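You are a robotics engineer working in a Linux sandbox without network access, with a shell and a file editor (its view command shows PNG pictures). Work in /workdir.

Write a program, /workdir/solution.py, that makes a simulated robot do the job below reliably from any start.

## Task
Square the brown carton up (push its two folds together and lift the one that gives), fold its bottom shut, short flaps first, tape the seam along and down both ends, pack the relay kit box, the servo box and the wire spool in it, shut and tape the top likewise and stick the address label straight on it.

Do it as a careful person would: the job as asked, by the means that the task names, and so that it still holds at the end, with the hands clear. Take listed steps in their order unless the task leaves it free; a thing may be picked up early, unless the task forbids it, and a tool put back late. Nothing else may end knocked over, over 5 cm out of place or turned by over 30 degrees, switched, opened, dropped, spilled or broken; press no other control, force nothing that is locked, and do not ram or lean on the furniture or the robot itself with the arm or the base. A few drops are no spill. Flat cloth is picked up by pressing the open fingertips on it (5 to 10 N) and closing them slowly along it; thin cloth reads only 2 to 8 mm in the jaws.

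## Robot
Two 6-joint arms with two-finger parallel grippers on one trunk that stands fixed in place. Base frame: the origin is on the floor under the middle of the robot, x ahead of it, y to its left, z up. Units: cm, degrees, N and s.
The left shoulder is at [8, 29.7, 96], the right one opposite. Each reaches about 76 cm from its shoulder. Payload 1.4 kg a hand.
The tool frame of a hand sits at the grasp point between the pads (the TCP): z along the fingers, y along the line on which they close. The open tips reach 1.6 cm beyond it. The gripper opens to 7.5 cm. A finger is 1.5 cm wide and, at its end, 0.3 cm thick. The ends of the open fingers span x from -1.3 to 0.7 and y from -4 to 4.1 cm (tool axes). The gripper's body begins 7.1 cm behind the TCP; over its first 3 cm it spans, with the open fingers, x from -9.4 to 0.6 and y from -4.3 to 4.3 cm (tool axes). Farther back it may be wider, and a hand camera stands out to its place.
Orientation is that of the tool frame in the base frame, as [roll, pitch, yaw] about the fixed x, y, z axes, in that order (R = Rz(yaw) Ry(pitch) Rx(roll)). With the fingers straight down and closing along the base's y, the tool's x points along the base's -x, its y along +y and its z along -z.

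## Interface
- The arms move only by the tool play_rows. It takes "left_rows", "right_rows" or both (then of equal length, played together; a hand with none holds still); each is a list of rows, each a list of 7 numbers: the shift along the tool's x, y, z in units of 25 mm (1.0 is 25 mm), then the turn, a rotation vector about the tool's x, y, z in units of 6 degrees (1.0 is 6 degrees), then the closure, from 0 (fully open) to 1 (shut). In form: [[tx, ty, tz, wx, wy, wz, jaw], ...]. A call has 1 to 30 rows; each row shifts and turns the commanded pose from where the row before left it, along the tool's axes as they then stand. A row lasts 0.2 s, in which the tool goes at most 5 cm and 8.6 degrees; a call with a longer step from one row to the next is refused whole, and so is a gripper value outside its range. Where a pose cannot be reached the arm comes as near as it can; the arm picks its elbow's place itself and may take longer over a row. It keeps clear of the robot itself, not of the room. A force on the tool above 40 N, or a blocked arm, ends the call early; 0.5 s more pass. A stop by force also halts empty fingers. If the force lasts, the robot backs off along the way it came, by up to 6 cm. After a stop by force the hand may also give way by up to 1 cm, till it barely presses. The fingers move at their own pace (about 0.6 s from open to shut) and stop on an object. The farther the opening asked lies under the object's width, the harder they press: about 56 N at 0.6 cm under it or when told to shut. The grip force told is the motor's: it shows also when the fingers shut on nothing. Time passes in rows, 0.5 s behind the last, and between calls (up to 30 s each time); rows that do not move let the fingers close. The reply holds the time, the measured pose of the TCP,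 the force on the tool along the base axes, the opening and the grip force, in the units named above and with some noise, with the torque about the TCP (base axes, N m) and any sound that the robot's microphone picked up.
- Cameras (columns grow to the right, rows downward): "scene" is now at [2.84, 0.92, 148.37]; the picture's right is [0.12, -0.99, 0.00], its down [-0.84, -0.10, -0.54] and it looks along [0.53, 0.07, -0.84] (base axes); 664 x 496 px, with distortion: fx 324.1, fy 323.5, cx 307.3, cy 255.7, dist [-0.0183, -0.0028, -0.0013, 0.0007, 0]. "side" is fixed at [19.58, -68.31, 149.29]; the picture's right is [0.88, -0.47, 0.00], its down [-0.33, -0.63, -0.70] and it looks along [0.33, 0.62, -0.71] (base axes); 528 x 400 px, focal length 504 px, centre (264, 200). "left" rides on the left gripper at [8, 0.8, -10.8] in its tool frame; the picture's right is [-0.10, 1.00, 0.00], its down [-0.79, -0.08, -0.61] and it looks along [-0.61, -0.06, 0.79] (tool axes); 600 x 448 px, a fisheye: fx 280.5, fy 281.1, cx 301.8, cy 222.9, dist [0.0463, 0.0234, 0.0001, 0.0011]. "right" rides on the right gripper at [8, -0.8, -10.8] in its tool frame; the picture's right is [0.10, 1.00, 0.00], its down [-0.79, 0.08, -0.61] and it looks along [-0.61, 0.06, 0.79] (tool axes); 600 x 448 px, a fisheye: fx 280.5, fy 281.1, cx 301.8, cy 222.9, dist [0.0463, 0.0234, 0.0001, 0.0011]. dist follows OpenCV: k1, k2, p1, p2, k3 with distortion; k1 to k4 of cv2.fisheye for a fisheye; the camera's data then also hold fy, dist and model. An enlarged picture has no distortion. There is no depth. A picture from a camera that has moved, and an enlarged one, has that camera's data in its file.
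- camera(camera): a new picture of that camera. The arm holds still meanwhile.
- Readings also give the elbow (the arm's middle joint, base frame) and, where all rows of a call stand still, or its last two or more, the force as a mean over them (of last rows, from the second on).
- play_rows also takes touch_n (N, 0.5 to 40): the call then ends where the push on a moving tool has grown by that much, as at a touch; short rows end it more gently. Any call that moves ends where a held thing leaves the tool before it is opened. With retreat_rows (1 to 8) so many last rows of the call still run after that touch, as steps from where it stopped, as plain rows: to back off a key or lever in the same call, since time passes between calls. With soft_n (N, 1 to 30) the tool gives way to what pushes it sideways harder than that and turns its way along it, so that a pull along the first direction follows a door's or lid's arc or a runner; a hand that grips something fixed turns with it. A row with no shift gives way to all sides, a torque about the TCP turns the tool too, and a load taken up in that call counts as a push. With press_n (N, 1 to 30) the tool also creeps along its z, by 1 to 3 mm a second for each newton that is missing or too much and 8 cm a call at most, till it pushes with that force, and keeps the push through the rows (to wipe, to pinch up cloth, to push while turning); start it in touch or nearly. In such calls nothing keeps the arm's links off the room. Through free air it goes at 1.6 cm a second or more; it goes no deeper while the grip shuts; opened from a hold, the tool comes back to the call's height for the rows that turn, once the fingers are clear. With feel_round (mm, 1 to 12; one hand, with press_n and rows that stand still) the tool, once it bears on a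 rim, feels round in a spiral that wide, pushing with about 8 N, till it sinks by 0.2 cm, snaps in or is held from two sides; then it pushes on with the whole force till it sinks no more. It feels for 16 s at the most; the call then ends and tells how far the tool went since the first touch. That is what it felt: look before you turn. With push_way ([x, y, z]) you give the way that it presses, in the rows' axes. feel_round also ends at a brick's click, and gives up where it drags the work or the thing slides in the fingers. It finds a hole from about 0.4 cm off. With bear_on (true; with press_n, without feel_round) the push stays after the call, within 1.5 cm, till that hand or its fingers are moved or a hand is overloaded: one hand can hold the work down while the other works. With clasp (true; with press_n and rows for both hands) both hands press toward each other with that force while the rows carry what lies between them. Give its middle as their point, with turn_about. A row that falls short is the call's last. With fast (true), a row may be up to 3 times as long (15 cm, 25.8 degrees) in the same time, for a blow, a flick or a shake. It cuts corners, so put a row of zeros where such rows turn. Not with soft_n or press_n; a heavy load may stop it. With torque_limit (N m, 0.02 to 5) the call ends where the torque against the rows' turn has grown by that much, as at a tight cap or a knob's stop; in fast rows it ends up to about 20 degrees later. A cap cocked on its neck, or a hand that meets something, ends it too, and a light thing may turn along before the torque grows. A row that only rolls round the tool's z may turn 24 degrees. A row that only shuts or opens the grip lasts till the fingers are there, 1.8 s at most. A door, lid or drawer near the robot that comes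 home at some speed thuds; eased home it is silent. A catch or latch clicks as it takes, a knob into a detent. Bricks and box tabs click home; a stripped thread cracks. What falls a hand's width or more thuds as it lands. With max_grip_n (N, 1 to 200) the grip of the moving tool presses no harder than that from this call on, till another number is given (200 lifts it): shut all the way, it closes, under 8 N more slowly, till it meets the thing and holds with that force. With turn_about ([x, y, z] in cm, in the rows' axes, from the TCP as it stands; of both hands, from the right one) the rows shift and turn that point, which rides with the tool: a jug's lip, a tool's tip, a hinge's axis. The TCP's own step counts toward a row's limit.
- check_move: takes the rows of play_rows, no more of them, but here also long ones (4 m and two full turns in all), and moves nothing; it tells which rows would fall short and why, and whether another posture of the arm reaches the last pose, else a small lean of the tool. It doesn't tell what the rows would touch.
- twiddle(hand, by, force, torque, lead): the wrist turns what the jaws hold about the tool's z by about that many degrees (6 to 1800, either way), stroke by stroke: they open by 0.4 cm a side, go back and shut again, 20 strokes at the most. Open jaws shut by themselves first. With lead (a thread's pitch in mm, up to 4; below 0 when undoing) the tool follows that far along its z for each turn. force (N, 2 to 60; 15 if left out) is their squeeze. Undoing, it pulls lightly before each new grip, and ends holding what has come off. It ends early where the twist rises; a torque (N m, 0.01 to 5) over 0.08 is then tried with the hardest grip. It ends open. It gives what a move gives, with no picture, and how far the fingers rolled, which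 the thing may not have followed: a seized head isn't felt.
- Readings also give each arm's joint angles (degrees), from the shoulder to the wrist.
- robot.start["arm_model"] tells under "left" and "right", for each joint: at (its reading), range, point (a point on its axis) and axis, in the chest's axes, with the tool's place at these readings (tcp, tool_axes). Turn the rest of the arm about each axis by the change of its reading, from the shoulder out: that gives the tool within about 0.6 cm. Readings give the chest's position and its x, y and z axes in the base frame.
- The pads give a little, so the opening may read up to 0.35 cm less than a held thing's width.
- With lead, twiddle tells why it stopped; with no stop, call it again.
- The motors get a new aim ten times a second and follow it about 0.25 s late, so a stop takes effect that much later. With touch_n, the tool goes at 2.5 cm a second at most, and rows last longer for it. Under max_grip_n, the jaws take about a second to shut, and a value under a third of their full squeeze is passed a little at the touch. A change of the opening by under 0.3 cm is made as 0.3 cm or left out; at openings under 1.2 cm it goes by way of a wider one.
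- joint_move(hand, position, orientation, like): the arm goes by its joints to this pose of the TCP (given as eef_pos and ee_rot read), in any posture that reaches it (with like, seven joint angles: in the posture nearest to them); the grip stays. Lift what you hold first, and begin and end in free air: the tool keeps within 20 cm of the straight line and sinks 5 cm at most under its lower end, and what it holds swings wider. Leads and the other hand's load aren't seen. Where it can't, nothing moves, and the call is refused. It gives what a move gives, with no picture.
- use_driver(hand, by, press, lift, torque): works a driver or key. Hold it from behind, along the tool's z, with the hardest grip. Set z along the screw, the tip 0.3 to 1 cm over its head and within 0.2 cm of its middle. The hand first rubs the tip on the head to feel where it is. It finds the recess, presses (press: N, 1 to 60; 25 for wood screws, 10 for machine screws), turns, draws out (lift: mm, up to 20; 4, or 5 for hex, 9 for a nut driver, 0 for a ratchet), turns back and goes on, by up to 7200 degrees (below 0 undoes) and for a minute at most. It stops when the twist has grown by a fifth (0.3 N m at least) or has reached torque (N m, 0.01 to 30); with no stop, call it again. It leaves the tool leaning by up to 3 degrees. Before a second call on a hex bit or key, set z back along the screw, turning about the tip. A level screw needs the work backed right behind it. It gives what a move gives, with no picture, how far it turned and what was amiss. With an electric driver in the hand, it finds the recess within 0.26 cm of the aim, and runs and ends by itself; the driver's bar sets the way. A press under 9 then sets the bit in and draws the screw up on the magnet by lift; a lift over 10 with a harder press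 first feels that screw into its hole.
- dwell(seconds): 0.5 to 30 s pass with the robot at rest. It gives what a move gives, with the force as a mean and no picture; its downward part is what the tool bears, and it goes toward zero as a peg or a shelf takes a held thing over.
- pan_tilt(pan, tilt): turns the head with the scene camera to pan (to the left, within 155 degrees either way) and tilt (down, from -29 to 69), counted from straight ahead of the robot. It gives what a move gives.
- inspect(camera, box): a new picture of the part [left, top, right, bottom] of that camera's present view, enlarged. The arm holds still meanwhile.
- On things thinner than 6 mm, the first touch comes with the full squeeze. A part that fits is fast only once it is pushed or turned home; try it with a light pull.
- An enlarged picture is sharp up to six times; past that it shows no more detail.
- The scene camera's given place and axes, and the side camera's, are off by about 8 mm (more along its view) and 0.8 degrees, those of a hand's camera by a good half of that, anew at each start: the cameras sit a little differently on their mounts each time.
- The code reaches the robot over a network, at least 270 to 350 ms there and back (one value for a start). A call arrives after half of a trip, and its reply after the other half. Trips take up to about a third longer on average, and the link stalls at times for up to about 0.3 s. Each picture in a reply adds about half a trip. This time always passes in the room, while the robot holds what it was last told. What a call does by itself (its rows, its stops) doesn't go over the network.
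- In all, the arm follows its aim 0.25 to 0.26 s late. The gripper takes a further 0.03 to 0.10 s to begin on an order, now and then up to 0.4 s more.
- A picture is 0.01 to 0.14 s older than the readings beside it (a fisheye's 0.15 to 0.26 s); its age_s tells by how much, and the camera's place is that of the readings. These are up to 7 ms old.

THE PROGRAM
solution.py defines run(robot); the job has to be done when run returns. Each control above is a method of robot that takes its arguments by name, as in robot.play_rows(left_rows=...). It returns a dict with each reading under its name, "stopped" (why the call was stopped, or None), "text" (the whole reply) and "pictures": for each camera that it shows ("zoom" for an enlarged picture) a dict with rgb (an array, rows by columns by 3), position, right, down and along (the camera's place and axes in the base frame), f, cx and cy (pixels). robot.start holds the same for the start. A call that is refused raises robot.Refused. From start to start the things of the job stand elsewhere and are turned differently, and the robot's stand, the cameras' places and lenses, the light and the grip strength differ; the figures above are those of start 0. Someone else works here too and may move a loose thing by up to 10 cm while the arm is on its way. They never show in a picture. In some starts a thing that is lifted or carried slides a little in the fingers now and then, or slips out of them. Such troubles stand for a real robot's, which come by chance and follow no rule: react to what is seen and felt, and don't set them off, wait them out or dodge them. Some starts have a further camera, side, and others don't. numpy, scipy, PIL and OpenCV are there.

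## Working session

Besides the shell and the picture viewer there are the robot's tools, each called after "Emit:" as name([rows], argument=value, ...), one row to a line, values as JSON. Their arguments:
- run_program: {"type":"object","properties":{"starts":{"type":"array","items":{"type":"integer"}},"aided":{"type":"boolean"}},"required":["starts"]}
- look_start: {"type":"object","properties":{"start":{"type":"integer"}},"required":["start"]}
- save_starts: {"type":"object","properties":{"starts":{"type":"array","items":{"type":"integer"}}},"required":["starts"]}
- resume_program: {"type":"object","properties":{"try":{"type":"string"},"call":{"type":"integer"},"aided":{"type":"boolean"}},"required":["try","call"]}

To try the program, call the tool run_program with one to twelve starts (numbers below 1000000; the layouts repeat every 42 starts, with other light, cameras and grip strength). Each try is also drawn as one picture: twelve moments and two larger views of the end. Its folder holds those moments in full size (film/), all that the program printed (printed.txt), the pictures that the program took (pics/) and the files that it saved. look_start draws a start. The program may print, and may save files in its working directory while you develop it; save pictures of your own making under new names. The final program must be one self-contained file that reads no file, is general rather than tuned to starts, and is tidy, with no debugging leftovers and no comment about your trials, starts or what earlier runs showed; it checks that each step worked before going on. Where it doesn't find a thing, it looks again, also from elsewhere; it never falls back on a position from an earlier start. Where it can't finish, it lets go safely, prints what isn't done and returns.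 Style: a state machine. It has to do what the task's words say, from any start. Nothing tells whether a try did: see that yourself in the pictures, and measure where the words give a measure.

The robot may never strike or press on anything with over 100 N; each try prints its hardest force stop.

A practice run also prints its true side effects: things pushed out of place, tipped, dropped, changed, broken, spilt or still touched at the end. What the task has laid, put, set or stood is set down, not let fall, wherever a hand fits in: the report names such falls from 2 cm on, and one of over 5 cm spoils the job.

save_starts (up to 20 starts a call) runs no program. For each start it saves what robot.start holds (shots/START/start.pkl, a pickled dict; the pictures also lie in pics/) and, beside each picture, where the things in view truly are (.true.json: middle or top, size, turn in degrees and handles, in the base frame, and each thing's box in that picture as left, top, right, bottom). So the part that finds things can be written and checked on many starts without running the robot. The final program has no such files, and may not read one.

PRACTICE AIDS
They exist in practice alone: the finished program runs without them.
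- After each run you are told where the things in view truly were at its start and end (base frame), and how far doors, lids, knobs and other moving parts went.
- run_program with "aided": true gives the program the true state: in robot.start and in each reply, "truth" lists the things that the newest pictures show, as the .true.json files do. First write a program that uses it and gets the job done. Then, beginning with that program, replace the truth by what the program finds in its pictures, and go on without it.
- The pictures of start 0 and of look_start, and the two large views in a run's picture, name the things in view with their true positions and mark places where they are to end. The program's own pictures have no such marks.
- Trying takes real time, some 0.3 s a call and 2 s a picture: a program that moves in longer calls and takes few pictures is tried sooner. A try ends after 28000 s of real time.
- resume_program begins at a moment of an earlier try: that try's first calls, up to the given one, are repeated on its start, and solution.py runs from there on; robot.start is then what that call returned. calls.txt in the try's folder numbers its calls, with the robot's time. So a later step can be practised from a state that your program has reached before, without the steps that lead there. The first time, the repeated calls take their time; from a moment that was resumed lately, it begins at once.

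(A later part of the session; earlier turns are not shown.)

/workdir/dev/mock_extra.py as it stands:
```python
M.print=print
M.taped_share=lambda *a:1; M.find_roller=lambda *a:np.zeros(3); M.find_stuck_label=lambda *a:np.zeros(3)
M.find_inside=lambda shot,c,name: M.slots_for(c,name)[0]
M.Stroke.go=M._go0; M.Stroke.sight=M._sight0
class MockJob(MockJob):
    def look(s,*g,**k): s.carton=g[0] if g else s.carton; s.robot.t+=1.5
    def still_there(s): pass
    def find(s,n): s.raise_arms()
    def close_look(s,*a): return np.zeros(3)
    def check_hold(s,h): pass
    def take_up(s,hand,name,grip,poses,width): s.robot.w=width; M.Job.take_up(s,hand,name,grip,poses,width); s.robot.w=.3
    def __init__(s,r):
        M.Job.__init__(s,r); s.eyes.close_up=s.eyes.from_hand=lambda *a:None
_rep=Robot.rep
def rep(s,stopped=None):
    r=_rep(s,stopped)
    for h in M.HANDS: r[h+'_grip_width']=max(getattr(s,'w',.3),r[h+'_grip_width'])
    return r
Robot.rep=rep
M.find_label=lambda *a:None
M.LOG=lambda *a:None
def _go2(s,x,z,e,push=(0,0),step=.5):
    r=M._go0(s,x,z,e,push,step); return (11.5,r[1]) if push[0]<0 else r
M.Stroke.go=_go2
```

Emit:
run_program(starts=[94,95,96,97,98,99,100,101,102,103,104,105])

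```text
start 94: the program ran to its end; ended at 1541 s after 551 calls; force stops 0; side effects: none; picture: runs/074_start94/film.png
truly, at the start (base frame, cm): brown carton middle [37.9, -4.9, 74.2], turned -85.0 degrees; relay kit box middle [44.9, 36.7, 75.5], turned 142.0 degrees; brown carton inside top [33.5, -5.2, 81.8], turned -85.0 degrees; servo box middle [36.4, 17.6, 75.7], turned 147.0 degrees; wire spool middle [47.2, 18.3, 75.6], turned 147.0 degrees; address label middle [56.6, 14.5, 81.5], turned -99.0 degrees; brown carton left bottom flap middle [29.2, -2.6, 74.8], turned to 0.0 degrees (shut 90.0, open 0.0); brown carton front bottom flap middle [29.1, -5.6, 74.2], turned to 0.0 degrees (shut 90.0, open 0.0); brown carton left wall middle [37.7, -1.9, 74.8], turned to 2.0 degrees (shut 90.0, open 0.0); brown carton back bottom flap middle [30.4, -20.6, 75.1], turned to 0.0 degrees (shut 90.0, open 0.0); brown carton left top flap middle [46.1, -1.1, 74.8], turned to 0.0 degrees (shut 90.0, open 0.0); brown carton back wall middle [39.2, -19.8, 75.1], turned to 178.0 degrees (shut 90.0, open 0.0); brown carton right bottom flap middle [31.0, -23.5, 74.4], turned to -0.0 degrees (shut 90.0, open 0.0); brown carton front top flap middle [46.8, -4.1, 74.2], turned to 0.0 degrees (shut 90.0, open 0.0); brown carton right wall middle [39.5, -22.8, 74.4], turned to 2.0 degrees (shut 90.0, open 0.0); brown carton back top flap middle [48.1, -19.0, 75.1], turned to 0.0 degrees (shut 90.0, open 0.0)
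truly, at the end (base frame, cm): brown carton middle [51.3, -9.5, 79.2], turned -45.0 degrees; relay kit box middle [51.9, -16.4, 76.2], turned -50.0 degrees; brown carton inside top [45.8, -14.9, 74.8], turned -45.0 degrees; servo box middle [43.3, -19.0, 76.3], turned -43.0 degrees; wire spool middle [46.9, -10.5, 76.2], turned 132.0 degrees; address label middle [44.1, -16.2, 84.5], turned -134.0 degrees
truly, parts that move: brown carton left bottom flap turns from 90 (shut) to 0 (open) degrees: 0 at the start, 0 to 147.2 on the way, 89.7 at the end; brown carton front bottom flap turns from 90 (shut) to 0 (open) degrees: 0 at the start, 0 to 90.3 on the way, 90 at the end; brown carton left wall turns from 90 (shut) to 0 (open) degrees: 2 at the start, 2 to 135 on the way, 88.3 at the end; brown carton back bottom flap turns from 90 (shut) to 0 (open) degrees: 0 at the start, -16.9 to 90.3 on the way, 90 at the end; brown carton left top flap turns from 90 (shut) to 0 (open) degrees: 0 at the start, -0.7 to 141.1 on the way, 90 at the end; brown carton back wall turns from 90 (shut) to 0 (open) degrees: 178 at the start, 45 to 178 on the way, 91.7 at the end; brown carton right bottom flap turns from 90 (shut) to 0 (open) degrees: -0 at the start, -0 to 145.7 on the way, 89.7 at the end; brown carton front top flap turns from 90 (shut) to 0 (open) degrees: 0 at the start, -14.8 to 90.3 on the way, 90.3 at the end
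Done: the label is 1 degrees off the seam.

start 95: the program ran to its end; ended at 1582 s after 556 calls; force stops 0; side effects: none; picture: runs/074_start95/film.png
truly, at the start (base frame, cm): brown carton middle [44.5, -8.5, 74.2], turned -90.0 degrees; relay kit box middle [50.6, 24.2, 75.5], turned -28.0 degrees; brown carton inside top [40.0, -8.5, 81.8], turned -90.0 degrees; servo box middle [30.6, 17.1, 75.7], turned 8.0 degrees; wire spool middle [39.3, 26.0, 75.6], turned 77.0 degrees; address label middle [55.5, 12.5, 81.5], turned -90.0 degrees; brown carton left bottom flap middle [36.0, -5.5, 74.8], turned to 0.0 degrees (shut 90.0, open 0.0); brown carton front bottom flap middle [35.6, -8.5, 74.2], turned to 0.0 degrees (shut 90.0, open 0.0); brown carton back bottom flap middle [35.6, -23.5, 75.1], turned to 0.0 degrees (shut 90.0, open 0.0); brown carton left wall middle [44.5, -5.5, 74.8], turned to 2.0 degrees (shut 90.0, open 0.0); brown carton right bottom flap middle [36.0, -26.5, 74.4], turned to -0.0 degrees (shut 90.0, open 0.0); brown carton back wall middle [44.5, -23.5, 75.1], turned to 178.0 degrees (shut 90.0, open 0.0); label feeder middle [58.1, 12.5, 77.7], turned -90.0 degrees; brown carton left top flap middle [53.0, -5.5, 74.8], turned to 0.0 degrees (shut 90.0, open 0.0); brown carton front top flap middle [53.4, -8.5, 74.2], turned to 0.0 degrees (shut 90.0, open 0.0); brown carton back top flap middle [53.4, -23.5, 75.1], turned to 0.0 degrees (shut 90.0, open 0.0)
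truly, at the end (base frame, cm): brown carton middle [50.3, -6.9, 79.2], turned -46.0 degrees; relay kit box middle [51.4, -13.9, 76.2], turned -50.0 degrees; brown carton inside top [44.8, -12.2, 74.8], turned -46.0 degrees; servo box middle [42.5, -15.4, 76.2], turned 134.0 degrees; wire spool middle [46.3, -8.1, 76.2], turned 36.0 degrees; address label middle [43.2, -13.9, 84.5], turned -136.0 degrees
truly, parts that move: brown carton left bottom flap turns from 90 (shut) to 0 (open) degrees: 0 at the start, 0 to 148 on the way, 89.7 at the end; brown carton front bottom flap turns from 90 (shut) to 0 (open) degrees: 0 at the start, 0 to 90.4 on the way, 90 at the end; brown carton back bottom flap turns from 90 (shut) to 0 (open) degrees: 0 at the start, -15 to 90.4 on the way, 90 at the end; brown carton left wall turns from 90 (shut) to 0 (open) degrees: 2 at the start, 2 to 135 on the way, 88.4 at the end; brown carton right bottom flap turns from 90 (shut) to 0 (open) degrees: -0 at the start, -0.9 to 150.2 on the way, 89.7 at the end; brown carton back wall turns from 90 (shut) to 0 (open) degrees: 178 at the start, 45 to 178 on the way, 91.6 at the end; brown carton left top flap turns from 90 (shut) to 0 (open) degrees: 0 at the start, -0.7 to 143.9 on the way, 90 at the end; brown carton front top flap turns from 90 (shut) to 0 (open) degrees: 0 at the start, -15 to 90.3 on the way, 90.3 at the end
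stand_up: the flap was missed
Done: the label is 2 degrees off the seam.

start 96: the program ran to its end; ended at 1717 s after 602 calls; force stops 0; side effects: none; picture: runs/074_start96/film.png
truly, at the start (base frame, cm): brown carton middle [43.9, -11.0, 74.2], turned -100.0 degrees; relay kit box middle [42.3, 8.5, 75.5], turned 26.0 degrees; brown carton inside top [39.5, -10.3, 81.8], turned -100.0 degrees; servo box middle [52.2, 24.3, 75.7], turned 37.0 degrees; wire spool middle [41.9, 27.2, 75.6], turned -21.0 degrees; address label middle [64.6, 12.4, 81.5], turned -99.0 degrees; brown carton front bottom flap middle [35.1, -9.5, 74.2], turned to 0.0 degrees (shut 90.0, open 0.0); brown carton left bottom flap middle [36.0, -6.6, 74.8], turned to 0.0 degrees (shut 90.0, open 0.0); brown carton back bottom flap middle [32.5, -24.3, 75.1], turned to 0.0 degrees (shut 90.0, open 0.0); brown carton left wall middle [44.4, -8.1, 74.8], turned to 2.0 degrees (shut 90.0, open 0.0); brown carton right bottom flap middle [32.4, -27.3, 74.4], turned to -0.0 degrees (shut 90.0, open 0.0); brown carton back wall middle [41.3, -25.8, 75.1], turned to 178.0 degrees (shut 90.0, open 0.0); brown carton right wall middle [40.8, -28.8, 74.4], turned to 2.0 degrees (shut 90.0, open 0.0); brown carton left top flap middle [52.7, -9.5, 74.8], turned to 0.0 degrees (shut 90.0, open 0.0); brown carton front top flap middle [52.6, -12.6, 74.2], turned to 0.0 degrees (shut 90.0, open 0.0); brown carton back top flap middle [50.0, -27.3, 75.1], turned to 0.0 degrees (shut 90.0, open 0.0)
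truly, at the end (base frame, cm): brown carton middle [50.0, -7.0, 79.2], turned -43.0 degrees; relay kit box middle [43.5, -6.0, 76.2], turned -46.0 degrees; brown carton inside top [44.8, -12.6, 74.8], turned -43.0 degrees; servo box middle [41.0, -14.9, 76.3], turned -45.0 degrees; wire spool middle [49.1, -11.5, 76.2], turned 115.0 degrees; address label middle [46.6, -10.8, 84.5], turned -133.0 degrees
truly, parts that move: brown carton front bottom flap turns from 90 (shut) to 0 (open) degrees: 0 at the start, -3.3 to 90.3 on the way, 90 at the end; brown carton left bottom flap turns from 90 (shut) to 0 (open) degrees: 0 at the start, -0.4 to 145.3 on the way, 89.7 at the end; brown carton back bottom flap turns from 90 (shut) to 0 (open) degrees: 0 at the start, -15.2 to 90.3 on the way, 90 at the end; brown carton left wall turns from 90 (shut) to 0 (open) degrees: 2 at the start, 2 to 135 on the way, 88.9 at the end; brown carton right bottom flap turns from 90 (shut) to 0 (open) degrees: -0 at the start, -0 to 145.5 on the way, 89.7 at the end; brown carton back wall turns from 90 (shut) to 0 (open) degrees: 178 at the start, 45 to 178 on the way, 91.1 at the end; brown carton right wall turns from 90 (shut) to 0 (open) degrees: 2 at the start, 2 to 135 on the way, 88.9 at the end; brown carton left top flap turns from 90 (shut) to 0 (open) degrees: 0 at the start, -0.5 to 143.6 on the way, 90 at the end
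stand_up: the flap was missed
Done: the label is 0 degrees off the seam.

start 97: the program ran to its end; ended at 1662 s after 602 calls; force stops 0; side effects: none; picture: runs/074_start97/film.png
truly, at the start (base frame, cm): brown carton middle [39.5, -8.5, 74.2], turned -90.0 degrees; relay kit box middle [41.1, 7.5, 75.5], turned 4.0 degrees; brown carton inside top [35.0, -8.5, 81.8], turned -90.0 degrees; servo box middle [33.0, 30.2, 75.7], turned -107.0 degrees; wire spool middle [28.6, 5.9, 75.6], turned 111.0 degrees; address label middle [50.5, 12.5, 81.5], turned -90.0 degrees; brown carton left bottom flap middle [31.0, -5.5, 74.8], turned to 0.0 degrees (shut 90.0, open 0.0); brown carton front bottom flap middle [30.6, -8.5, 74.2], turned to 0.0 degrees (shut 90.0, open 0.0); brown carton left wall middle [39.5, -5.5, 74.8], turned to 2.0 degrees (shut 90.0, open 0.0); brown carton back bottom flap middle [30.6, -23.5, 75.1], turned to 0.0 degrees (shut 90.0, open 0.0); brown carton back wall middle [39.5, -23.5, 75.1], turned to 178.0 degrees (shut 90.0, open 0.0); brown carton right bottom flap middle [31.0, -26.5, 74.4], turned to -0.0 degrees (shut 90.0, open 0.0); brown carton left top flap middle [48.0, -5.5, 74.8], turned to 0.0 degrees (shut 90.0, open 0.0); brown carton right wall middle [39.5, -26.5, 74.4], turned to 2.0 degrees (shut 90.0, open 0.0); brown carton front top flap middle [48.4, -8.5, 74.2], turned to 0.0 degrees (shut 90.0, open 0.0); brown carton back top flap middle [48.4, -23.5, 75.1], turned to 0.0 degrees (shut 90.0, open 0.0)
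truly, at the end (base frame, cm): brown carton middle [47.2, -7.4, 79.2], turned -43.0 degrees; relay kit box middle [48.7, -15.1, 76.2], turned -46.0 degrees; brown carton inside top [42.0, -13.1, 74.8], turned -43.0 degrees; servo box middle [38.2, -15.2, 76.3], turned 135.0 degrees; wire spool middle [43.3, -8.5, 76.2], turned 11.0 degrees; address label middle [43.7, -10.9, 84.6], turned -133.0 degrees
truly, parts that move: brown carton left bottom flap turns from 90 (shut) to 0 (open) degrees: 0 at the start, -0.5 to 143.1 on the way, 89.7 at the end; brown carton front bottom flap turns from 90 (shut) to 0 (open) degrees: 0 at the start, -1.4 to 90.3 on the way, 90 at the end; brown carton left wall turns from 90 (shut) to 0 (open) degrees: 2 at the start, 2 to 135 on the way, 89.1 at the end; brown carton back bottom flap turns from 90 (shut) to 0 (open) degrees: 0 at the start, -15.7 to 90.3 on the way, 90 at the end; brown carton back wall turns from 90 (shut) to 0 (open) degrees: 178 at the start, 45 to 178 on the way, 90.9 at the end; brown carton right bottom flap turns from 90 (shut) to 0 (open) degrees: -0 at the start, -0 to 145.3 on the way, 89.7 at the end; brown carton left top flap turns from 90 (shut) to 0 (open) degrees: 0 at the start, -2.2 to 147.4 on the way, 90 at the end; brown carton right wall turns from 90 (shut) to 0 (open) degrees: 2 at the start, 2 to 135 on the way, 89.1 at the end
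shift: the relay kit box is not where it was
shift: the relay kit box was missed
Done: the label is 2 degrees off the seam.

start 98: the program ran to its end; ended at 1501 s after 556 calls; force stops 0; side effects: none; picture: runs/074_start98/film.png
truly, at the start (base frame, cm): relay kit box middle [40.4, 9.3, 75.5], turned -31.0 degrees; brown carton inside top [47.4, -6.2, 81.8], turned -116.0 degrees; servo box middle [48.3, 25.5, 75.7], turned -162.0 degrees; wire spool middle [35.9, 28.9, 75.6], turned 80.0 degrees; address label middle [62.9, 21.9, 81.5], turned -115.0 degrees; brown carton back bottom flap middle [36.7, -17.7, 75.1], turned to 0.0 degrees (shut 90.0, open 0.0); brown carton right bottom flap middle [35.8, -20.6, 74.4], turned to -0.0 degrees (shut 90.0, open 0.0); brown carton front bottom flap middle [43.4, -4.2, 74.2], turned to 0.0 degrees (shut 90.0, open 0.0); brown carton back wall middle [44.7, -21.6, 75.1], turned to 178.0 degrees (shut 90.0, open 0.0); brown carton left bottom flap middle [45.1, -1.7, 74.8], turned to 0.0 degrees (shut 90.0, open 0.0); brown carton right wall middle [43.4, -24.3, 74.4], turned to 2.0 degrees (shut 90.0, open 0.0); brown carton left wall middle [52.7, -5.5, 74.8], turned to 2.0 degrees (shut 90.0, open 0.0); brown carton back top flap middle [52.7, -25.6, 75.1], turned to 0.0 degrees (shut 90.0, open 0.0); brown carton right top flap middle [51.0, -28.1, 74.4], turned to -0.0 degrees (shut 90.0, open 0.0); label feeder middle [65.2, 20.8, 77.7], turned -115.0 degrees; brown carton front top flap middle [59.3, -12.1, 74.2], turned to 0.0 degrees (shut 90.0, open 0.0)
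truly, at the end (base frame, cm): brown carton middle [47.5, -11.7, 79.2], turned -49.0 degrees; relay kit box middle [48.2, -18.9, 76.2], turned 127.0 degrees; brown carton inside top [41.7, -16.7, 74.8], turned -49.0 degrees; wire spool middle [43.6, -12.6, 76.2], turned 40.0 degrees; address label middle [38.7, -18.5, 84.5], turned -140.0 degrees
truly, parts that move: brown carton back bottom flap turns from 90 (shut) to 0 (open) degrees: 0 at the start, -11.2 to 90.3 on the way, 90 at the end; brown carton right bottom flap turns from 90 (shut) to 0 (open) degrees: -0 at the start, -4.8 to 147.1 on the way, 89.7 at the end; brown carton front bottom flap turns from 90 (shut) to 0 (open) degrees: 0 at the start, 0 to 90.3 on the way, 90 at the end; brown carton back wall turns from 90 (shut) to 0 (open) degrees: 178 at the start, 45 to 178 on the way, 91.3 at the end; brown carton left bottom flap turns from 90 (shut) to 0 (open) degrees: 0 at the start, 0 to 147.7 on the way, 89.7 at the end; brown carton right wall turns from 90 (shut) to 0 (open) degrees: 2 at the start, 2 to 135 on the way, 88.7 at the end; brown carton left wall turns from 90 (shut) to 0 (open) degrees: 2 at the start, 2 to 135 on the way, 88.7 at the end; brown carton back top flap turns from 90 (shut) to 0 (open) degrees: 0 at the start, 0 to 90.3 on the way, 89.9 at the end
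Done: the label is 1 degrees off the seam.

start 99: the program ran to its end; ended at 1734 s after 634 calls; force stops 0; side effects: none; picture: runs/074_start99/film.png
truly, at the start (base frame, cm): brown carton middle [41.9, -6.5, 74.2], turned -83.0 degrees; relay kit box middle [50.0, 29.3, 75.5], turned 60.0 degrees; brown carton inside top [37.4, -7.0, 81.8], turned -83.0 degrees; servo box middle [37.2, 36.9, 75.7], turned 160.0 degrees; wire spool middle [26.5, 24.0, 75.6], turned 99.0 degrees; address label middle [40.9, 15.6, 81.5], turned -81.0 degrees; label feeder middle [43.5, 16.0, 77.7], turned -81.0 degrees; brown carton left bottom flap middle [33.1, -4.5, 74.8], turned to 0.0 degrees (shut 90.0, open 0.0); brown carton front bottom flap middle [33.0, -7.5, 74.2], turned to 0.0 degrees (shut 90.0, open 0.0); brown carton left wall middle [41.5, -3.5, 74.8], turned to 2.0 degrees (shut 90.0, open 0.0); brown carton back bottom flap middle [34.8, -22.4, 75.1], turned to 0.0 degrees (shut 90.0, open 0.0); brown carton back wall middle [43.6, -21.4, 75.1], turned to 178.0 degrees (shut 90.0, open 0.0); brown carton right bottom flap middle [35.5, -25.4, 74.4], turned to -0.0 degrees (shut 90.0, open 0.0); brown carton left top flap middle [49.9, -2.5, 74.8], turned to 0.0 degrees (shut 90.0, open 0.0); brown carton right wall middle [44.0, -24.4, 74.4], turned to 2.0 degrees (shut 90.0, open 0.0); brown carton front top flap middle [50.7, -5.4, 74.2], turned to 0.0 degrees (shut 90.0, open 0.0)
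truly, at the end (base frame, cm): brown carton middle [44.8, -7.1, 79.2], turned -40.0 degrees; relay kit box middle [46.5, -14.1, 76.2], turned 138.0 degrees; brown carton inside top [39.8, -12.9, 74.8], turned -40.0 degrees; wire spool middle [40.5, -9.1, 76.2], turned 29.0 degrees; address label middle [41.0, -11.0, 84.5], turned -130.0 degrees
truly, parts that move: brown carton left bottom flap turns from 90 (shut) to 0 (open) degrees: 0 at the start, 0 to 145.3 on the way, 89.7 at the end; brown carton front bottom flap turns from 90 (shut) to 0 (open) degrees: 0 at the start, -3.6 to 90.3 on the way, 90 at the end; brown carton left wall turns from 90 (shut) to 0 (open) degrees: 2 at the start, 2 to 134.2 on the way, 88.4 at the end; brown carton back bottom flap turns from 90 (shut) to 0 (open) degrees: 0 at the start, -16.9 to 90.3 on the way, 90 at the end; brown carton back wall turns from 90 (shut) to 0 (open) degrees: 178 at the start, 45.8 to 178 on the way, 91.6 at the end; brown carton right bottom flap turns from 90 (shut) to 0 (open) degrees: -0 at the start, -0 to 149.2 on the way, 89.7 at the end; brown carton left top flap turns from 90 (shut) to 0 (open) degrees: 0 at the start, -1.3 to 144.9 on the way, 90 at the end; brown carton right wall turns from 90 (shut) to 0 (open) degrees: 2 at the start, 2 to 134.2 on the way, 88.4 at the end
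tape: the gun has slipped from the hand
Done: the label is 1 degrees off the seam.

start 100: the program ran to its end; ended at 1530 s after 547 calls; force stops 1, the hardest at 40 N; side effects: none; picture: runs/074_start100/film.png
truly, at the start (base frame, cm): brown carton middle [41.7, -5.6, 74.2], turned -81.0 degrees; relay kit box middle [42.9, 15.4, 75.5], turned 63.0 degrees; brown carton inside top [37.3, -6.3, 81.8], turned -81.0 degrees; servo box middle [54.7, 30.7, 75.7], turned -83.0 degrees; wire spool middle [41.7, 31.1, 75.6], turned 75.0 degrees; address label middle [56.2, 15.6, 81.5], turned -80.0 degrees; brown carton left bottom flap middle [32.9, -4.0, 74.8], turned to 0.0 degrees (shut 90.0, open 0.0); brown carton front bottom flap middle [33.0, -7.0, 74.2], turned to 0.0 degrees (shut 90.0, open 0.0); brown carton left wall middle [41.3, -2.6, 74.8], turned to 2.0 degrees (shut 90.0, open 0.0); brown carton back bottom flap middle [35.3, -21.8, 75.1], turned to 0.0 degrees (shut 90.0, open 0.0); brown carton right bottom flap middle [36.2, -24.7, 74.4], turned to -0.0 degrees (shut 90.0, open 0.0); label feeder middle [58.7, 16.1, 77.7], turned -80.0 degrees; brown carton left top flap middle [49.7, -1.3, 74.8], turned to 0.0 degrees (shut 90.0, open 0.0); brown carton back wall middle [44.1, -20.4, 75.1], turned to 178.0 degrees (shut 90.0, open 0.0); brown carton front top flap middle [50.5, -4.2, 74.2], turned to 0.0 degrees (shut 90.0, open 0.0); brown carton right wall middle [44.6, -23.4, 74.4], turned to 2.0 degrees (shut 90.0, open 0.0)
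truly, at the end (base frame, cm): brown carton middle [50.4, -5.9, 79.2], turned -40.0 degrees; relay kit box middle [43.5, -5.6, 76.2], turned 148.0 degrees; brown carton inside top [45.5, -11.8, 74.8], turned -40.0 degrees; servo box middle [41.7, -14.1, 76.3], turned 141.0 degrees; wire spool middle [50.0, -10.6, 76.3], turned -147.0 degrees; address label middle [44.3, -13.5, 84.5], turned -129.0 degrees
truly, parts that move: brown carton left bottom flap turns from 90 (shut) to 0 (open) degrees: 0 at the start, -1.7 to 143.6 on the way, 89.7 at the end; brown carton front bottom flap turns from 90 (shut) to 0 (open) degrees: 0 at the start, -0.1 to 90.3 on the way, 90 at the end; brown carton left wall turns from 90 (shut) to 0 (open) degrees: 2 at the start, 2 to 135 on the way, 89.1 at the end; brown carton back bottom flap turns from 90 (shut) to 0 (open) degrees: 0 at the start, -19.8 to 90.3 on the way, 90 at the end; brown carton right bottom flap turns from 90 (shut) to 0 (open) degrees: -0 at the start, -0 to 145.6 on the way, 89.7 at the end; brown carton left top flap turns from 90 (shut) to 0 (open) degrees: 0 at the start, -0.8 to 143.5 on the way, 90 at the end; brown carton back wall turns from 90 (shut) to 0 (open) degrees: 178 at the start, 45 to 178 on the way, 90.9 at the end; brown carton front top flap turns from 90 (shut) to 0 (open) degrees: 0 at the start, -11.6 to 90.3 on the way, 90.3 at the end
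Done: the label is 1 degrees off the seam.

start 101: the program ran to its end; ended at 1526 s after 566 calls; force stops 0; side effects: none; picture: runs/074_start101/film.png
truly, at the start (base frame, cm): brown carton middle [39.5, -1.7, 74.2], turned -83.0 degrees; relay kit box middle [47.3, 17.8, 75.5], turned 46.0 degrees; brown carton inside top [35.0, -2.2, 81.8], turned -83.0 degrees; servo box middle [37.9, 36.8, 75.7], turned -101.0 degrees; wire spool middle [54.3, 30.2, 75.6], turned 31.0 degrees; address label middle [58.7, 15.9, 81.5], turned -98.0 degrees; brown carton left bottom flap middle [30.7, 0.3, 74.8], turned to 0.0 degrees (shut 90.0, open 0.0); brown carton front bottom flap middle [30.6, -2.7, 74.2], turned to 0.0 degrees (shut 90.0, open 0.0); brown carton left wall middle [39.1, 1.3, 74.8], turned to 2.0 degrees (shut 90.0, open 0.0); brown carton back bottom flap middle [32.4, -17.6, 75.1], turned to 0.0 degrees (shut 90.0, open 0.0); brown carton back wall middle [41.2, -16.5, 75.1], turned to 178.0 degrees (shut 90.0, open 0.0); brown carton left top flap middle [47.5, 2.3, 74.8], turned to 0.0 degrees (shut 90.0, open 0.0); brown carton front top flap middle [48.3, -0.6, 74.2], turned to 0.0 degrees (shut 90.0, open 0.0); brown carton back top flap middle [50.1, -15.5, 75.1], turned to 0.0 degrees (shut 90.0, open 0.0); label feeder middle [61.3, 15.5, 77.7], turned -98.0 degrees
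truly, at the end (base frame, cm): brown carton middle [49.3, -6.1, 79.2], turned -43.0 degrees; relay kit box middle [42.6, -5.8, 76.2], turned 137.0 degrees; brown carton inside top [44.0, -11.8, 74.8], turned -43.0 degrees; servo box middle [40.6, -14.0, 76.3], turned -44.0 degrees; wire spool middle [49.2, -11.8, 76.3], turned 92.0 degrees; address label middle [45.9, -9.8, 84.6], turned -133.0 degrees
truly, parts that move: brown carton left bottom flap turns from 90 (shut) to 0 (open) degrees: 0 at the start, 0 to 150.6 on the way, 89.7 at the end; brown carton front bottom flap turns from 90 (shut) to 0 (open) degrees: 0 at the start, -1.3 to 90.4 on the way, 90 at the end; brown carton left wall turns from 90 (shut) to 0 (open) degrees: 2 at the start, 2 to 135 on the way, 88.7 at the end; brown carton back bottom flap turns from 90 (shut) to 0 (open) degrees: 0 at the start, -17 to 90.4 on the way, 90 at the end; brown carton back wall turns from 90 (shut) to 0 (open) degrees: 178 at the start, 45 to 178 on the way, 91.3 at the end; brown carton left top flap turns from 90 (shut) to 0 (open) degrees: 0 at the start, -1.9 to 143.6 on the way, 90 at the end; brown carton front top flap turns from 90 (shut) to 0 (open) degrees: 0 at the start, -12.8 to 90.3 on the way, 90.3 at the end; brown carton back top flap turns from 90 (shut) to 0 (open) degrees: 0 at the start, -1.6 to 90.3 on the way, 90 at the end
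Done: the label is 1 degrees off the seam.

start 102: the program ran to its end; ended at 1595 s after 573 calls; force stops 1, the hardest at 44 N; side effects: none; picture: runs/074_start102/film.png
truly, at the start (base frame, cm): brown carton middle [31.5, -7.1, 74.2], turned -93.0 degrees; relay kit box middle [36.6, 11.5, 75.5], turned -83.0 degrees; brown carton inside top [27.0, -6.8, 81.8], turned -93.0 degrees; servo box middle [26.7, 13.5, 75.7], turned 53.0 degrees; wire spool middle [48.7, 29.1, 75.6], turned -144.0 degrees; address label middle [50.6, 14.6, 81.5], turned -91.0 degrees; brown carton left wall middle [31.6, -4.1, 74.8], turned to 2.0 degrees (shut 90.0, open 0.0); brown carton left top flap middle [40.1, -4.5, 74.8], turned to 0.0 degrees (shut 90.0, open 0.0); brown carton front top flap middle [40.3, -7.6, 74.2], turned to 0.0 degrees (shut 90.0, open 0.0); brown carton left bottom flap middle [23.1, -3.6, 74.8], turned to 0.0 degrees (shut 90.0, open 0.0); brown carton front bottom flap middle [22.6, -6.6, 74.2], turned to 0.0 degrees (shut 90.0, open 0.0); brown carton back wall middle [30.6, -22.0, 75.1], turned to 178.0 degrees (shut 90.0, open 0.0); brown carton back top flap middle [39.5, -22.5, 75.1], turned to 0.0 degrees (shut 90.0, open 0.0); brown carton back bottom flap middle [21.8, -21.6, 75.1], turned to 0.0 degrees (shut 90.0, open 0.0); brown carton right wall middle [30.5, -25.1, 74.4], turned to 2.0 degrees (shut 90.0, open 0.0); label feeder middle [53.2, 14.6, 77.7], turned -91.0 degrees
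truly, at the end (base frame, cm): brown carton middle [46.6, -9.8, 79.2], turned -45.0 degrees; relay kit box middle [47.4, -16.7, 76.2], turned -47.0 degrees; brown carton inside top [41.1, -15.2, 74.8], turned -45.0 degrees; wire spool middle [42.9, -10.6, 76.2], turned 146.0 degrees; address label middle [39.4, -16.3, 84.6], turned -136.0 degrees
truly, parts that move: brown carton left wall turns from 90 (shut) to 0 (open) degrees: 2 at the start, 2 to 135 on the way, 88.3 at the end; brown carton left top flap turns from 90 (shut) to 0 (open) degrees: 0 at the start, -3.4 to 141.4 on the way, 90 at the end; brown carton front top flap turns from 90 (shut) to 0 (open) degrees: 0 at the start, -16.7 to 90.3 on the way, 90.3 at the end; brown carton left bottom flap turns from 90 (shut) to 0 (open) degrees: 0 at the start, 0 to 148.7 on the way, 89.7 at the end; brown carton front bottom flap turns from 90 (shut) to 0 (open) degrees: 0 at the start, -2.4 to 90.4 on the way, 90 at the end; brown carton back wall turns from 90 (shut) to 0 (open) degrees: 178 at the start, 45 to 178 on the way, 91.7 at the end; brown carton back top flap turns from 90 (shut) to 0 (open) degrees: 0 at the start, -1.1 to 90.3 on the way, 90 at the end; brown carton back bottom flap turns from 90 (shut) to 0 (open) degrees: 0 at the start, -17 to 90.4 on the way, 90 at the end
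return_gun: the gun is not where it was
Done: the label is 1 degrees off the seam.

start 103: the program ran to its end; ended at 284 s after 95 calls; force stops 0; side effects: none; picture: runs/074_start103/film.png
truly, at the start (base frame, cm): brown carton middle [39.6, -1.4, 74.2], turned -85.0 degrees; relay kit box middle [45.0, 22.9, 75.5], turned 159.0 degrees; brown carton inside top [35.2, -1.7, 81.8], turned -85.0 degrees; servo box middle [31.2, 15.1, 75.7], turned 42.0 degrees; wire spool middle [35.6, 25.1, 75.6], turned 98.0 degrees; address label middle [59.2, 21.2, 81.5], turned -114.0 degrees; brown carton front bottom flap middle [30.7, -2.1, 74.2], turned to 0.0 degrees (shut 90.0, open 0.0); brown carton left bottom flap middle [30.9, 0.9, 74.8], turned to 0.0 degrees (shut 90.0, open 0.0); brown carton back bottom flap middle [32.0, -17.1, 75.1], turned to 0.0 degrees (shut 90.0, open 0.0); brown carton left wall middle [39.3, 1.6, 74.8], turned to 2.0 degrees (shut 90.0, open 0.0); brown carton right bottom flap middle [32.7, -20.0, 74.4], turned to -0.0 degrees (shut 90.0, open 0.0); brown carton back wall middle [40.9, -16.3, 75.1], turned to 178.0 degrees (shut 90.0, open 0.0); brown carton right wall middle [41.1, -19.3, 74.4], turned to 2.0 degrees (shut 90.0, open 0.0); brown carton left top flap middle [47.8, 2.4, 74.8], turned to 0.0 degrees (shut 90.0, open 0.0); brown carton front top flap middle [48.4, -0.6, 74.2], turned to 0.0 degrees (shut 90.0, open 0.0); brown carton back top flap middle [49.7, -15.5, 75.1], turned to 0.0 degrees (shut 90.0, open 0.0)
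truly, at the end (base frame, cm): brown carton middle [39.4, 0.1, 74.2], turned -89.0 degrees; relay kit box middle [45.0, 22.9, 75.5], turned 159.0 degrees; brown carton inside top [34.9, 0.1, 81.8], turned -89.0 degrees; servo box middle [31.2, 15.3, 75.7], turned 41.0 degrees; wire spool middle [35.6, 25.1, 75.6], turned 98.0 degrees; address label middle [59.2, 21.2, 81.5], turned -114.0 degrees
truly, parts that move: brown carton front bottom flap turns from 90 (shut) to 0 (open) degrees: 0 at the start, 0 to 0.5 on the way, 0.5 at the end; brown carton left bottom flap turns from 90 (shut) to 0 (open) degrees: 0 at the start, 0 to 0 on the way, 0 at the end; brown carton back bottom flap turns from 90 (shut) to 0 (open) degrees: 0 at the start, 0 to 0 on the way, 0 at the end; brown carton left wall turns from 90 (shut) to 0 (open) degrees: 2 at the start, 2 to 121.1 on the way, 48.1 at the end; brown carton right bottom flap turns from 90 (shut) to 0 (open) degrees: -0 at the start, -0 to -0 on the way, -0 at the end; brown carton back wall turns from 90 (shut) to 0 (open) degrees: 178 at the start, 58.9 to 178 on the way, 131.9 at the end; brown carton right wall turns from 90 (shut) to 0 (open) degrees: 2 at the start, 2 to 121.1 on the way, 48.1 at the end; brown carton left top flap turns from 90 (shut) to 0 (open) degrees: 0 at the start, 0 to 0.3 on the way, 0.3 at the end
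stand_up: there is no room to work on the carton
stand_up: there is no room to work on the carton
stand_up: there is no room to work on the carton
stand_up: there is no room to work on the carton
Not done: the step "stand_up" and those after it.

start 104: the program ran to its end; ended at 222 s after 67 calls; force stops 0; side effects: none; picture: runs/074_start104/film.png
truly, at the start (base frame, cm): brown carton middle [34.6, -6.0, 74.2], turned -74.0 degrees; relay kit box middle [27.1, 20.3, 75.5], turned -44.0 degrees; brown carton inside top [30.3, -7.3, 81.8], turned -74.0 degrees; servo box middle [30.9, 10.4, 75.7], turned 23.0 degrees; wire spool middle [21.3, 8.2, 75.6], turned -27.0 degrees; address label middle [43.4, 16.2, 81.5], turned -85.0 degrees; label feeder middle [46.0, 16.4, 77.7], turned -85.0 degrees; brown carton left bottom flap middle [25.6, -5.5, 74.8], turned to 0.0 degrees (shut 90.0, open 0.0); brown carton front bottom flap middle [26.0, -8.5, 74.2], turned to 0.0 degrees (shut 90.0, open 0.0); brown carton left wall middle [33.7, -3.1, 74.8], turned to 2.0 degrees (shut 90.0, open 0.0); brown carton back bottom flap middle [30.2, -22.9, 75.1], turned to 0.0 degrees (shut 90.0, open 0.0); brown carton left top flap middle [41.9, -0.8, 74.8], turned to 0.0 degrees (shut 90.0, open 0.0); brown carton back wall middle [38.7, -20.4, 75.1], turned to 178.0 degrees (shut 90.0, open 0.0); brown carton right bottom flap middle [31.4, -25.7, 74.4], turned to -0.0 degrees (shut 90.0, open 0.0); brown carton front top flap middle [43.1, -3.6, 74.2], turned to 0.0 degrees (shut 90.0, open 0.0); brown carton right wall middle [39.6, -23.3, 74.4], turned to 2.0 degrees (shut 90.0, open 0.0)
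truly, at the end (base frame, cm): brown carton middle [34.6, -6.0, 74.2], turned -74.0 degrees; relay kit box middle [27.1, 20.3, 75.5], turned -44.0 degrees; brown carton inside top [30.3, -7.3, 81.8], turned -74.0 degrees; servo box middle [30.9, 10.4, 75.7], turned 23.0 degrees; wire spool middle [21.3, 8.2, 75.6], turned -27.0 degrees; address label middle [43.4, 16.2, 81.5], turned -85.0 degrees
truly, parts that move: brown carton left bottom flap turns from 90 (shut) to 0 (open) degrees: 0 at the start, 0 to 0 on the way, 0 at the end; brown carton front bottom flap turns from 90 (shut) to 0 (open) degrees: 0 at the start, 0 to 0 on the way, 0 at the end; brown carton left wall turns from 90 (shut) to 0 (open) degrees: 2 at the start, 2 to 2 on the way, 2 at the end; brown carton back bottom flap turns from 90 (shut) to 0 (open) degrees: 0 at the start, 0 to 0 on the way, 0 at the end; brown carton left top flap turns from 90 (shut) to 0 (open) degrees: 0 at the start, 0 to 0 on the way, 0 at the end; brown carton back wall turns from 90 (shut) to 0 (open) degrees: 178 at the start, 178 to 178 on the way, 178 at the end; brown carton right bottom flap turns from 90 (shut) to 0 (open) degrees: -0 at the start, -0 to -0 on the way, -0 at the end; brown carton front top flap turns from 90 (shut) to 0 (open) degrees: 0 at the start, 0 to 0 on the way, 0 at the end
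square_up: there is no room to square the carton up
square_up: there is no room to square the carton up
square_up: there is no room to square the carton up
square_up: there is no room to square the carton up
Not done: the step "square_up" and those after it.

start 105: the program ran to its end; ended at 409 s after 187 calls; force stops 0; side effects: none; picture: runs/074_start105/film.png
truly, at the start (base frame, cm): relay kit box middle [47.8, -8.3, 75.5], turned -79.0 degrees; brown carton inside top [32.0, -17.7, 81.8], turned -132.0 degrees; servo box middle [64.2, -5.1, 75.7], turned 149.0 degrees; wire spool middle [56.4, 0.8, 75.6], turned -105.0 degrees; address label middle [60.2, -23.6, 81.5], turned -125.0 degrees; brown carton left bottom flap middle [31.0, -12.8, 74.8], turned to 0.0 degrees (shut 90.0, open 0.0); brown carton back wall middle [25.4, -31.9, 75.1], turned to 178.0 degrees (shut 90.0, open 0.0); brown carton front bottom flap middle [28.7, -14.8, 74.2], turned to 0.0 degrees (shut 90.0, open 0.0); brown carton left wall middle [37.3, -18.4, 74.8], turned to 2.0 degrees (shut 90.0, open 0.0); brown carton front top flap middle [41.9, -26.6, 74.2], turned to 0.0 degrees (shut 90.0, open 0.0); brown carton left top flap middle [43.7, -24.1, 74.8], turned to 0.0 degrees (shut 90.0, open 0.0); brown carton back top flap middle [32.0, -37.8, 75.1], turned to 0.0 degrees (shut 90.0, open 0.0); brown carton right wall middle [23.3, -34.1, 74.4], turned to 2.0 degrees (shut 90.0, open 0.0); brown carton back bottom flap middle [18.7, -26.0, 75.1], turned to 0.0 degrees (shut 90.0, open 0.0); brown carton right top flap middle [29.7, -39.8, 74.4], turned to -0.0 degrees (shut 90.0, open 0.0); label feeder middle [62.3, -25.1, 77.7], turned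 -125.0 degrees
truly, at the end (base frame, cm): brown carton middle [40.6, -24.1, 74.2], turned -99.0 degrees; relay kit box middle [47.8, -8.3, 75.5], turned -79.0 degrees; brown carton inside top [36.2, -23.4, 81.8], turned -99.0 degrees; servo box middle [64.2, -5.1, 75.7], turned 149.0 degrees; wire spool middle [56.4, 0.8, 75.6], turned -105.0 degrees; address label middle [60.2, -23.6, 81.5], turned -125.0 degrees
truly, parts that move: brown carton left bottom flap turns from 90 (shut) to 0 (open) degrees: 0 at the start, 0 to 0 on the way, 0 at the end; brown carton back wall turns from 90 (shut) to 0 (open) degrees: 178 at the start, 65.6 to 178 on the way, 133.5 at the end; brown carton front bottom flap turns from 90 (shut) to 0 (open) degrees: 0 at the start, 0 to 0.1 on the way, 0.1 at the end; brown carton left wall turns from 90 (shut) to 0 (open) degrees: 2 at the start, 2 to 114.4 on the way, 46.5 at the end; brown carton front top flap turns from 90 (shut) to 0 (open) degrees: 0 at the start, 0 to 0.3 on the way, 0.3 at the end; brown carton left top flap turns from 90 (shut) to 0 (open) degrees: 0 at the start, 0 to 0 on the way, 0 at the end; brown carton back top flap turns from 90 (shut) to 0 (open) degrees: 0 at the start, 0 to 0 on the way, 0 at the end; brown carton right wall turns from 90 (shut) to 0 (open) degrees: 2 at the start, 2 to 114.4 on the way, 46.5 at the end
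stand_up: there is no room to work on the carton
stand_up: there is no room to work on the carton
stand_up: there is no room to work on the carton
stand_up: there is no room to work on the carton
Not done: the step "stand_up" and those after it.
```

View /workdir/runs/074_start103/film.png

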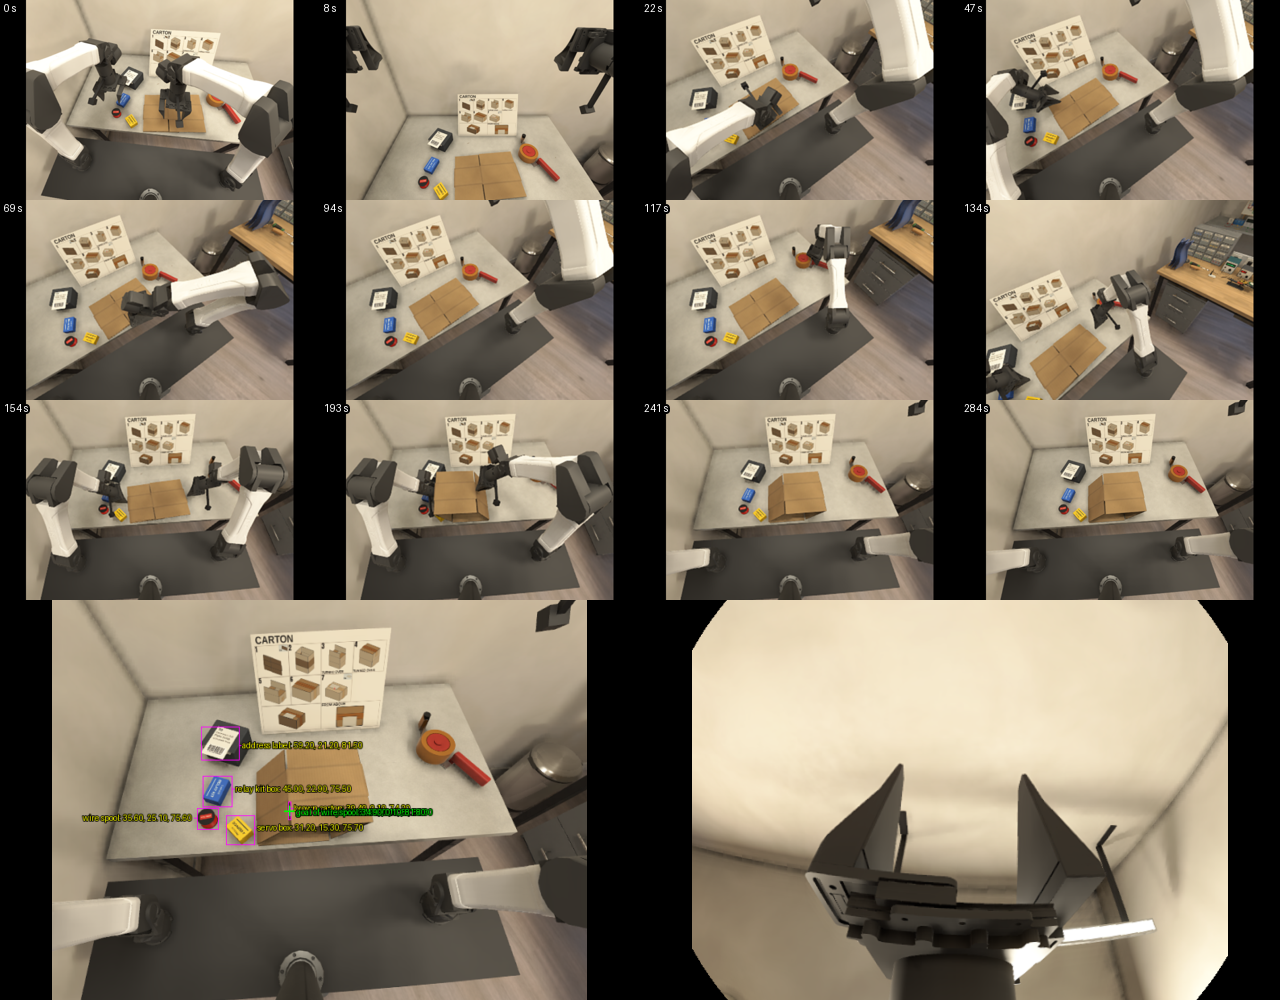

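```bash
cd /workdir; ls runs/074_start103 runs/074_start103/pics | head -70; cat dev/mock2.py
```

```text
runs/074_start103:
calls.txt
film
film.png
pics
printed.txt
solution.py

runs/074_start103/pics:
000_left.json
000_left.png
000_right.json
000_right.png
000_scene.json
000_scene.png
000_side.json
000_side.png
004_scene.json
004_scene.png
006_scene.json
006_scene.png
008_scene.json
008_scene.png
010_scene.json
010_scene.png
011_zoom.json
011_zoom.png
014_left.json
014_left.png
016_left.json
016_left.png
019_left.json
019_left.png
021_left.json
021_left.png
024_left.json
024_left.png
026_left.json
026_left.png
029_left.json
029_left.png
032_zoom.json
032_zoom.png
035_right.json
035_right.png
037_right.json
037_right.png
040_right.json
040_right.png
042_right.json
042_right.png
045_right.json
045_right.png
047_right.json
047_right.png
050_right.json
050_right.png
053_zoom.json
053_zoom.png
054_zoom.json
054_zoom.png
057_right.json
057_right.png
071_scene.json
071_scene.png
072_zoom.json
072_zoom.png
076_scene.json
076_scene.png
077_zoom.json
"""kinematic dry run of solution.py (dev build) on layouts: python3 dev/mock2.py STATE s1 s2 ..."""
import sys,os,tempfile,time,types,io,contextlib
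sys.path.insert(0,'/workdir/dev')
import layouts
import numpy as np
M=types.ModuleType('sol'); exec(compile(open('/workdir/solution.py').read(),'/workdir/solution.py','exec'),M.__dict__)
from scipy.spatial.transform import Rotation
class Robot:
    class Refused(Exception): pass
    def __init__(s):
        s.P={h:M.forward(h,M.RAISED)[2:] for h in M.HANDS}; s.j={h:0 for h in M.HANDS}; s.t=0; s.start=s.rep()
    def rep(s,stopped=None):
        r=dict(time_s=s.t,stopped=stopped,text='heard: rip, snap',pictures={})
        for h in M.HANDS:
            r[h+'_eef_pos']=list(s.P[h][0]); r[h+'_ee_rot']=list(Rotation.from_matrix(s.P[h][1]).as_euler('xyz',degrees=True)); r[h+'_grip_width']=max(.3,7.5*(1-s.j[h])); r[h+'_grip_force']=0; r[h+'_force']=[0,0,0]; r[h+'_torque']=[0,0,0]
        return r
    def play_rows(s,**k):
        for h in M.HANDS:
            for w in k.get(h+'_rows',[]):
                assert np.linalg.norm(w[:3])<=2.001 and np.linalg.norm(w[3:6])<=8.6/6 and 0<=w[6]<=1,w
                p,R=s.P[h]; s.P[h]=(p+R@w[:3]*2.5,R@M.turn(np.array(w[3:6])*6)); s.j[h]=w[6]
                m=M.inverse(h,*s.P[h])[1]
                if m<0:
                    s.bad=min(getattr(s,'bad',0),m)
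                    if os.environ.get('WHY'): import traceback; print([(f.name,f.lineno) for f in traceback.extract_stack()[1:-2]],h,M.inverse(h,*s.P[h])[0])
        s.t+=.8+.2*max(len(k.get(h+'_rows',[])) for h in M.HANDS)
        return s.rep()
    def dwell(s,seconds): s.t+=seconds; return s.rep()
class MockJob(M.Job):
    def look(s,expected): s.carton=expected; s.robot.t+=1.5
    def bring(s,*a,**k):
        p=M.Job.bring(s,*a,**k); print(' [%s %.1f]'%(s.carton.place.round(0),p.score),end=''); return p
if os.path.exists('/workdir/dev/mock_extra.py'): exec(open('/workdir/dev/mock_extra.py').read())
for n in map(int,sys.argv[2:]):
    job=MockJob(Robot()); r,flat=layouts.layout(n); job.room.places,job.room.edge=r.places,r.edge; job.carton=M.Carton(flat.place,90,2); job.packer='right' if n==21 else 'left'
    st='park_gun'; print(n,end=''); c0=time.process_time()
    for k in range(60):
        if not st or st==sys.argv[1]: break
        t0=time.process_time(); print(' |',st,end='')
        try: st=getattr(job,st)()
        except Exception as e: print(' FAILED',repr(e)[:100],end=''); break
        if time.process_time()-t0>6: print(' (%.0fs)'%(time.process_time()-t0),end='')
        if getattr(job.robot,'bad',0): print(' REACH%.0f'%job.robot.bad,end=''); job.robot.bad=0
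    print('  t=%d cpu=%d'%(job.robot.t,time.process_time()-c0),flush=True)
```

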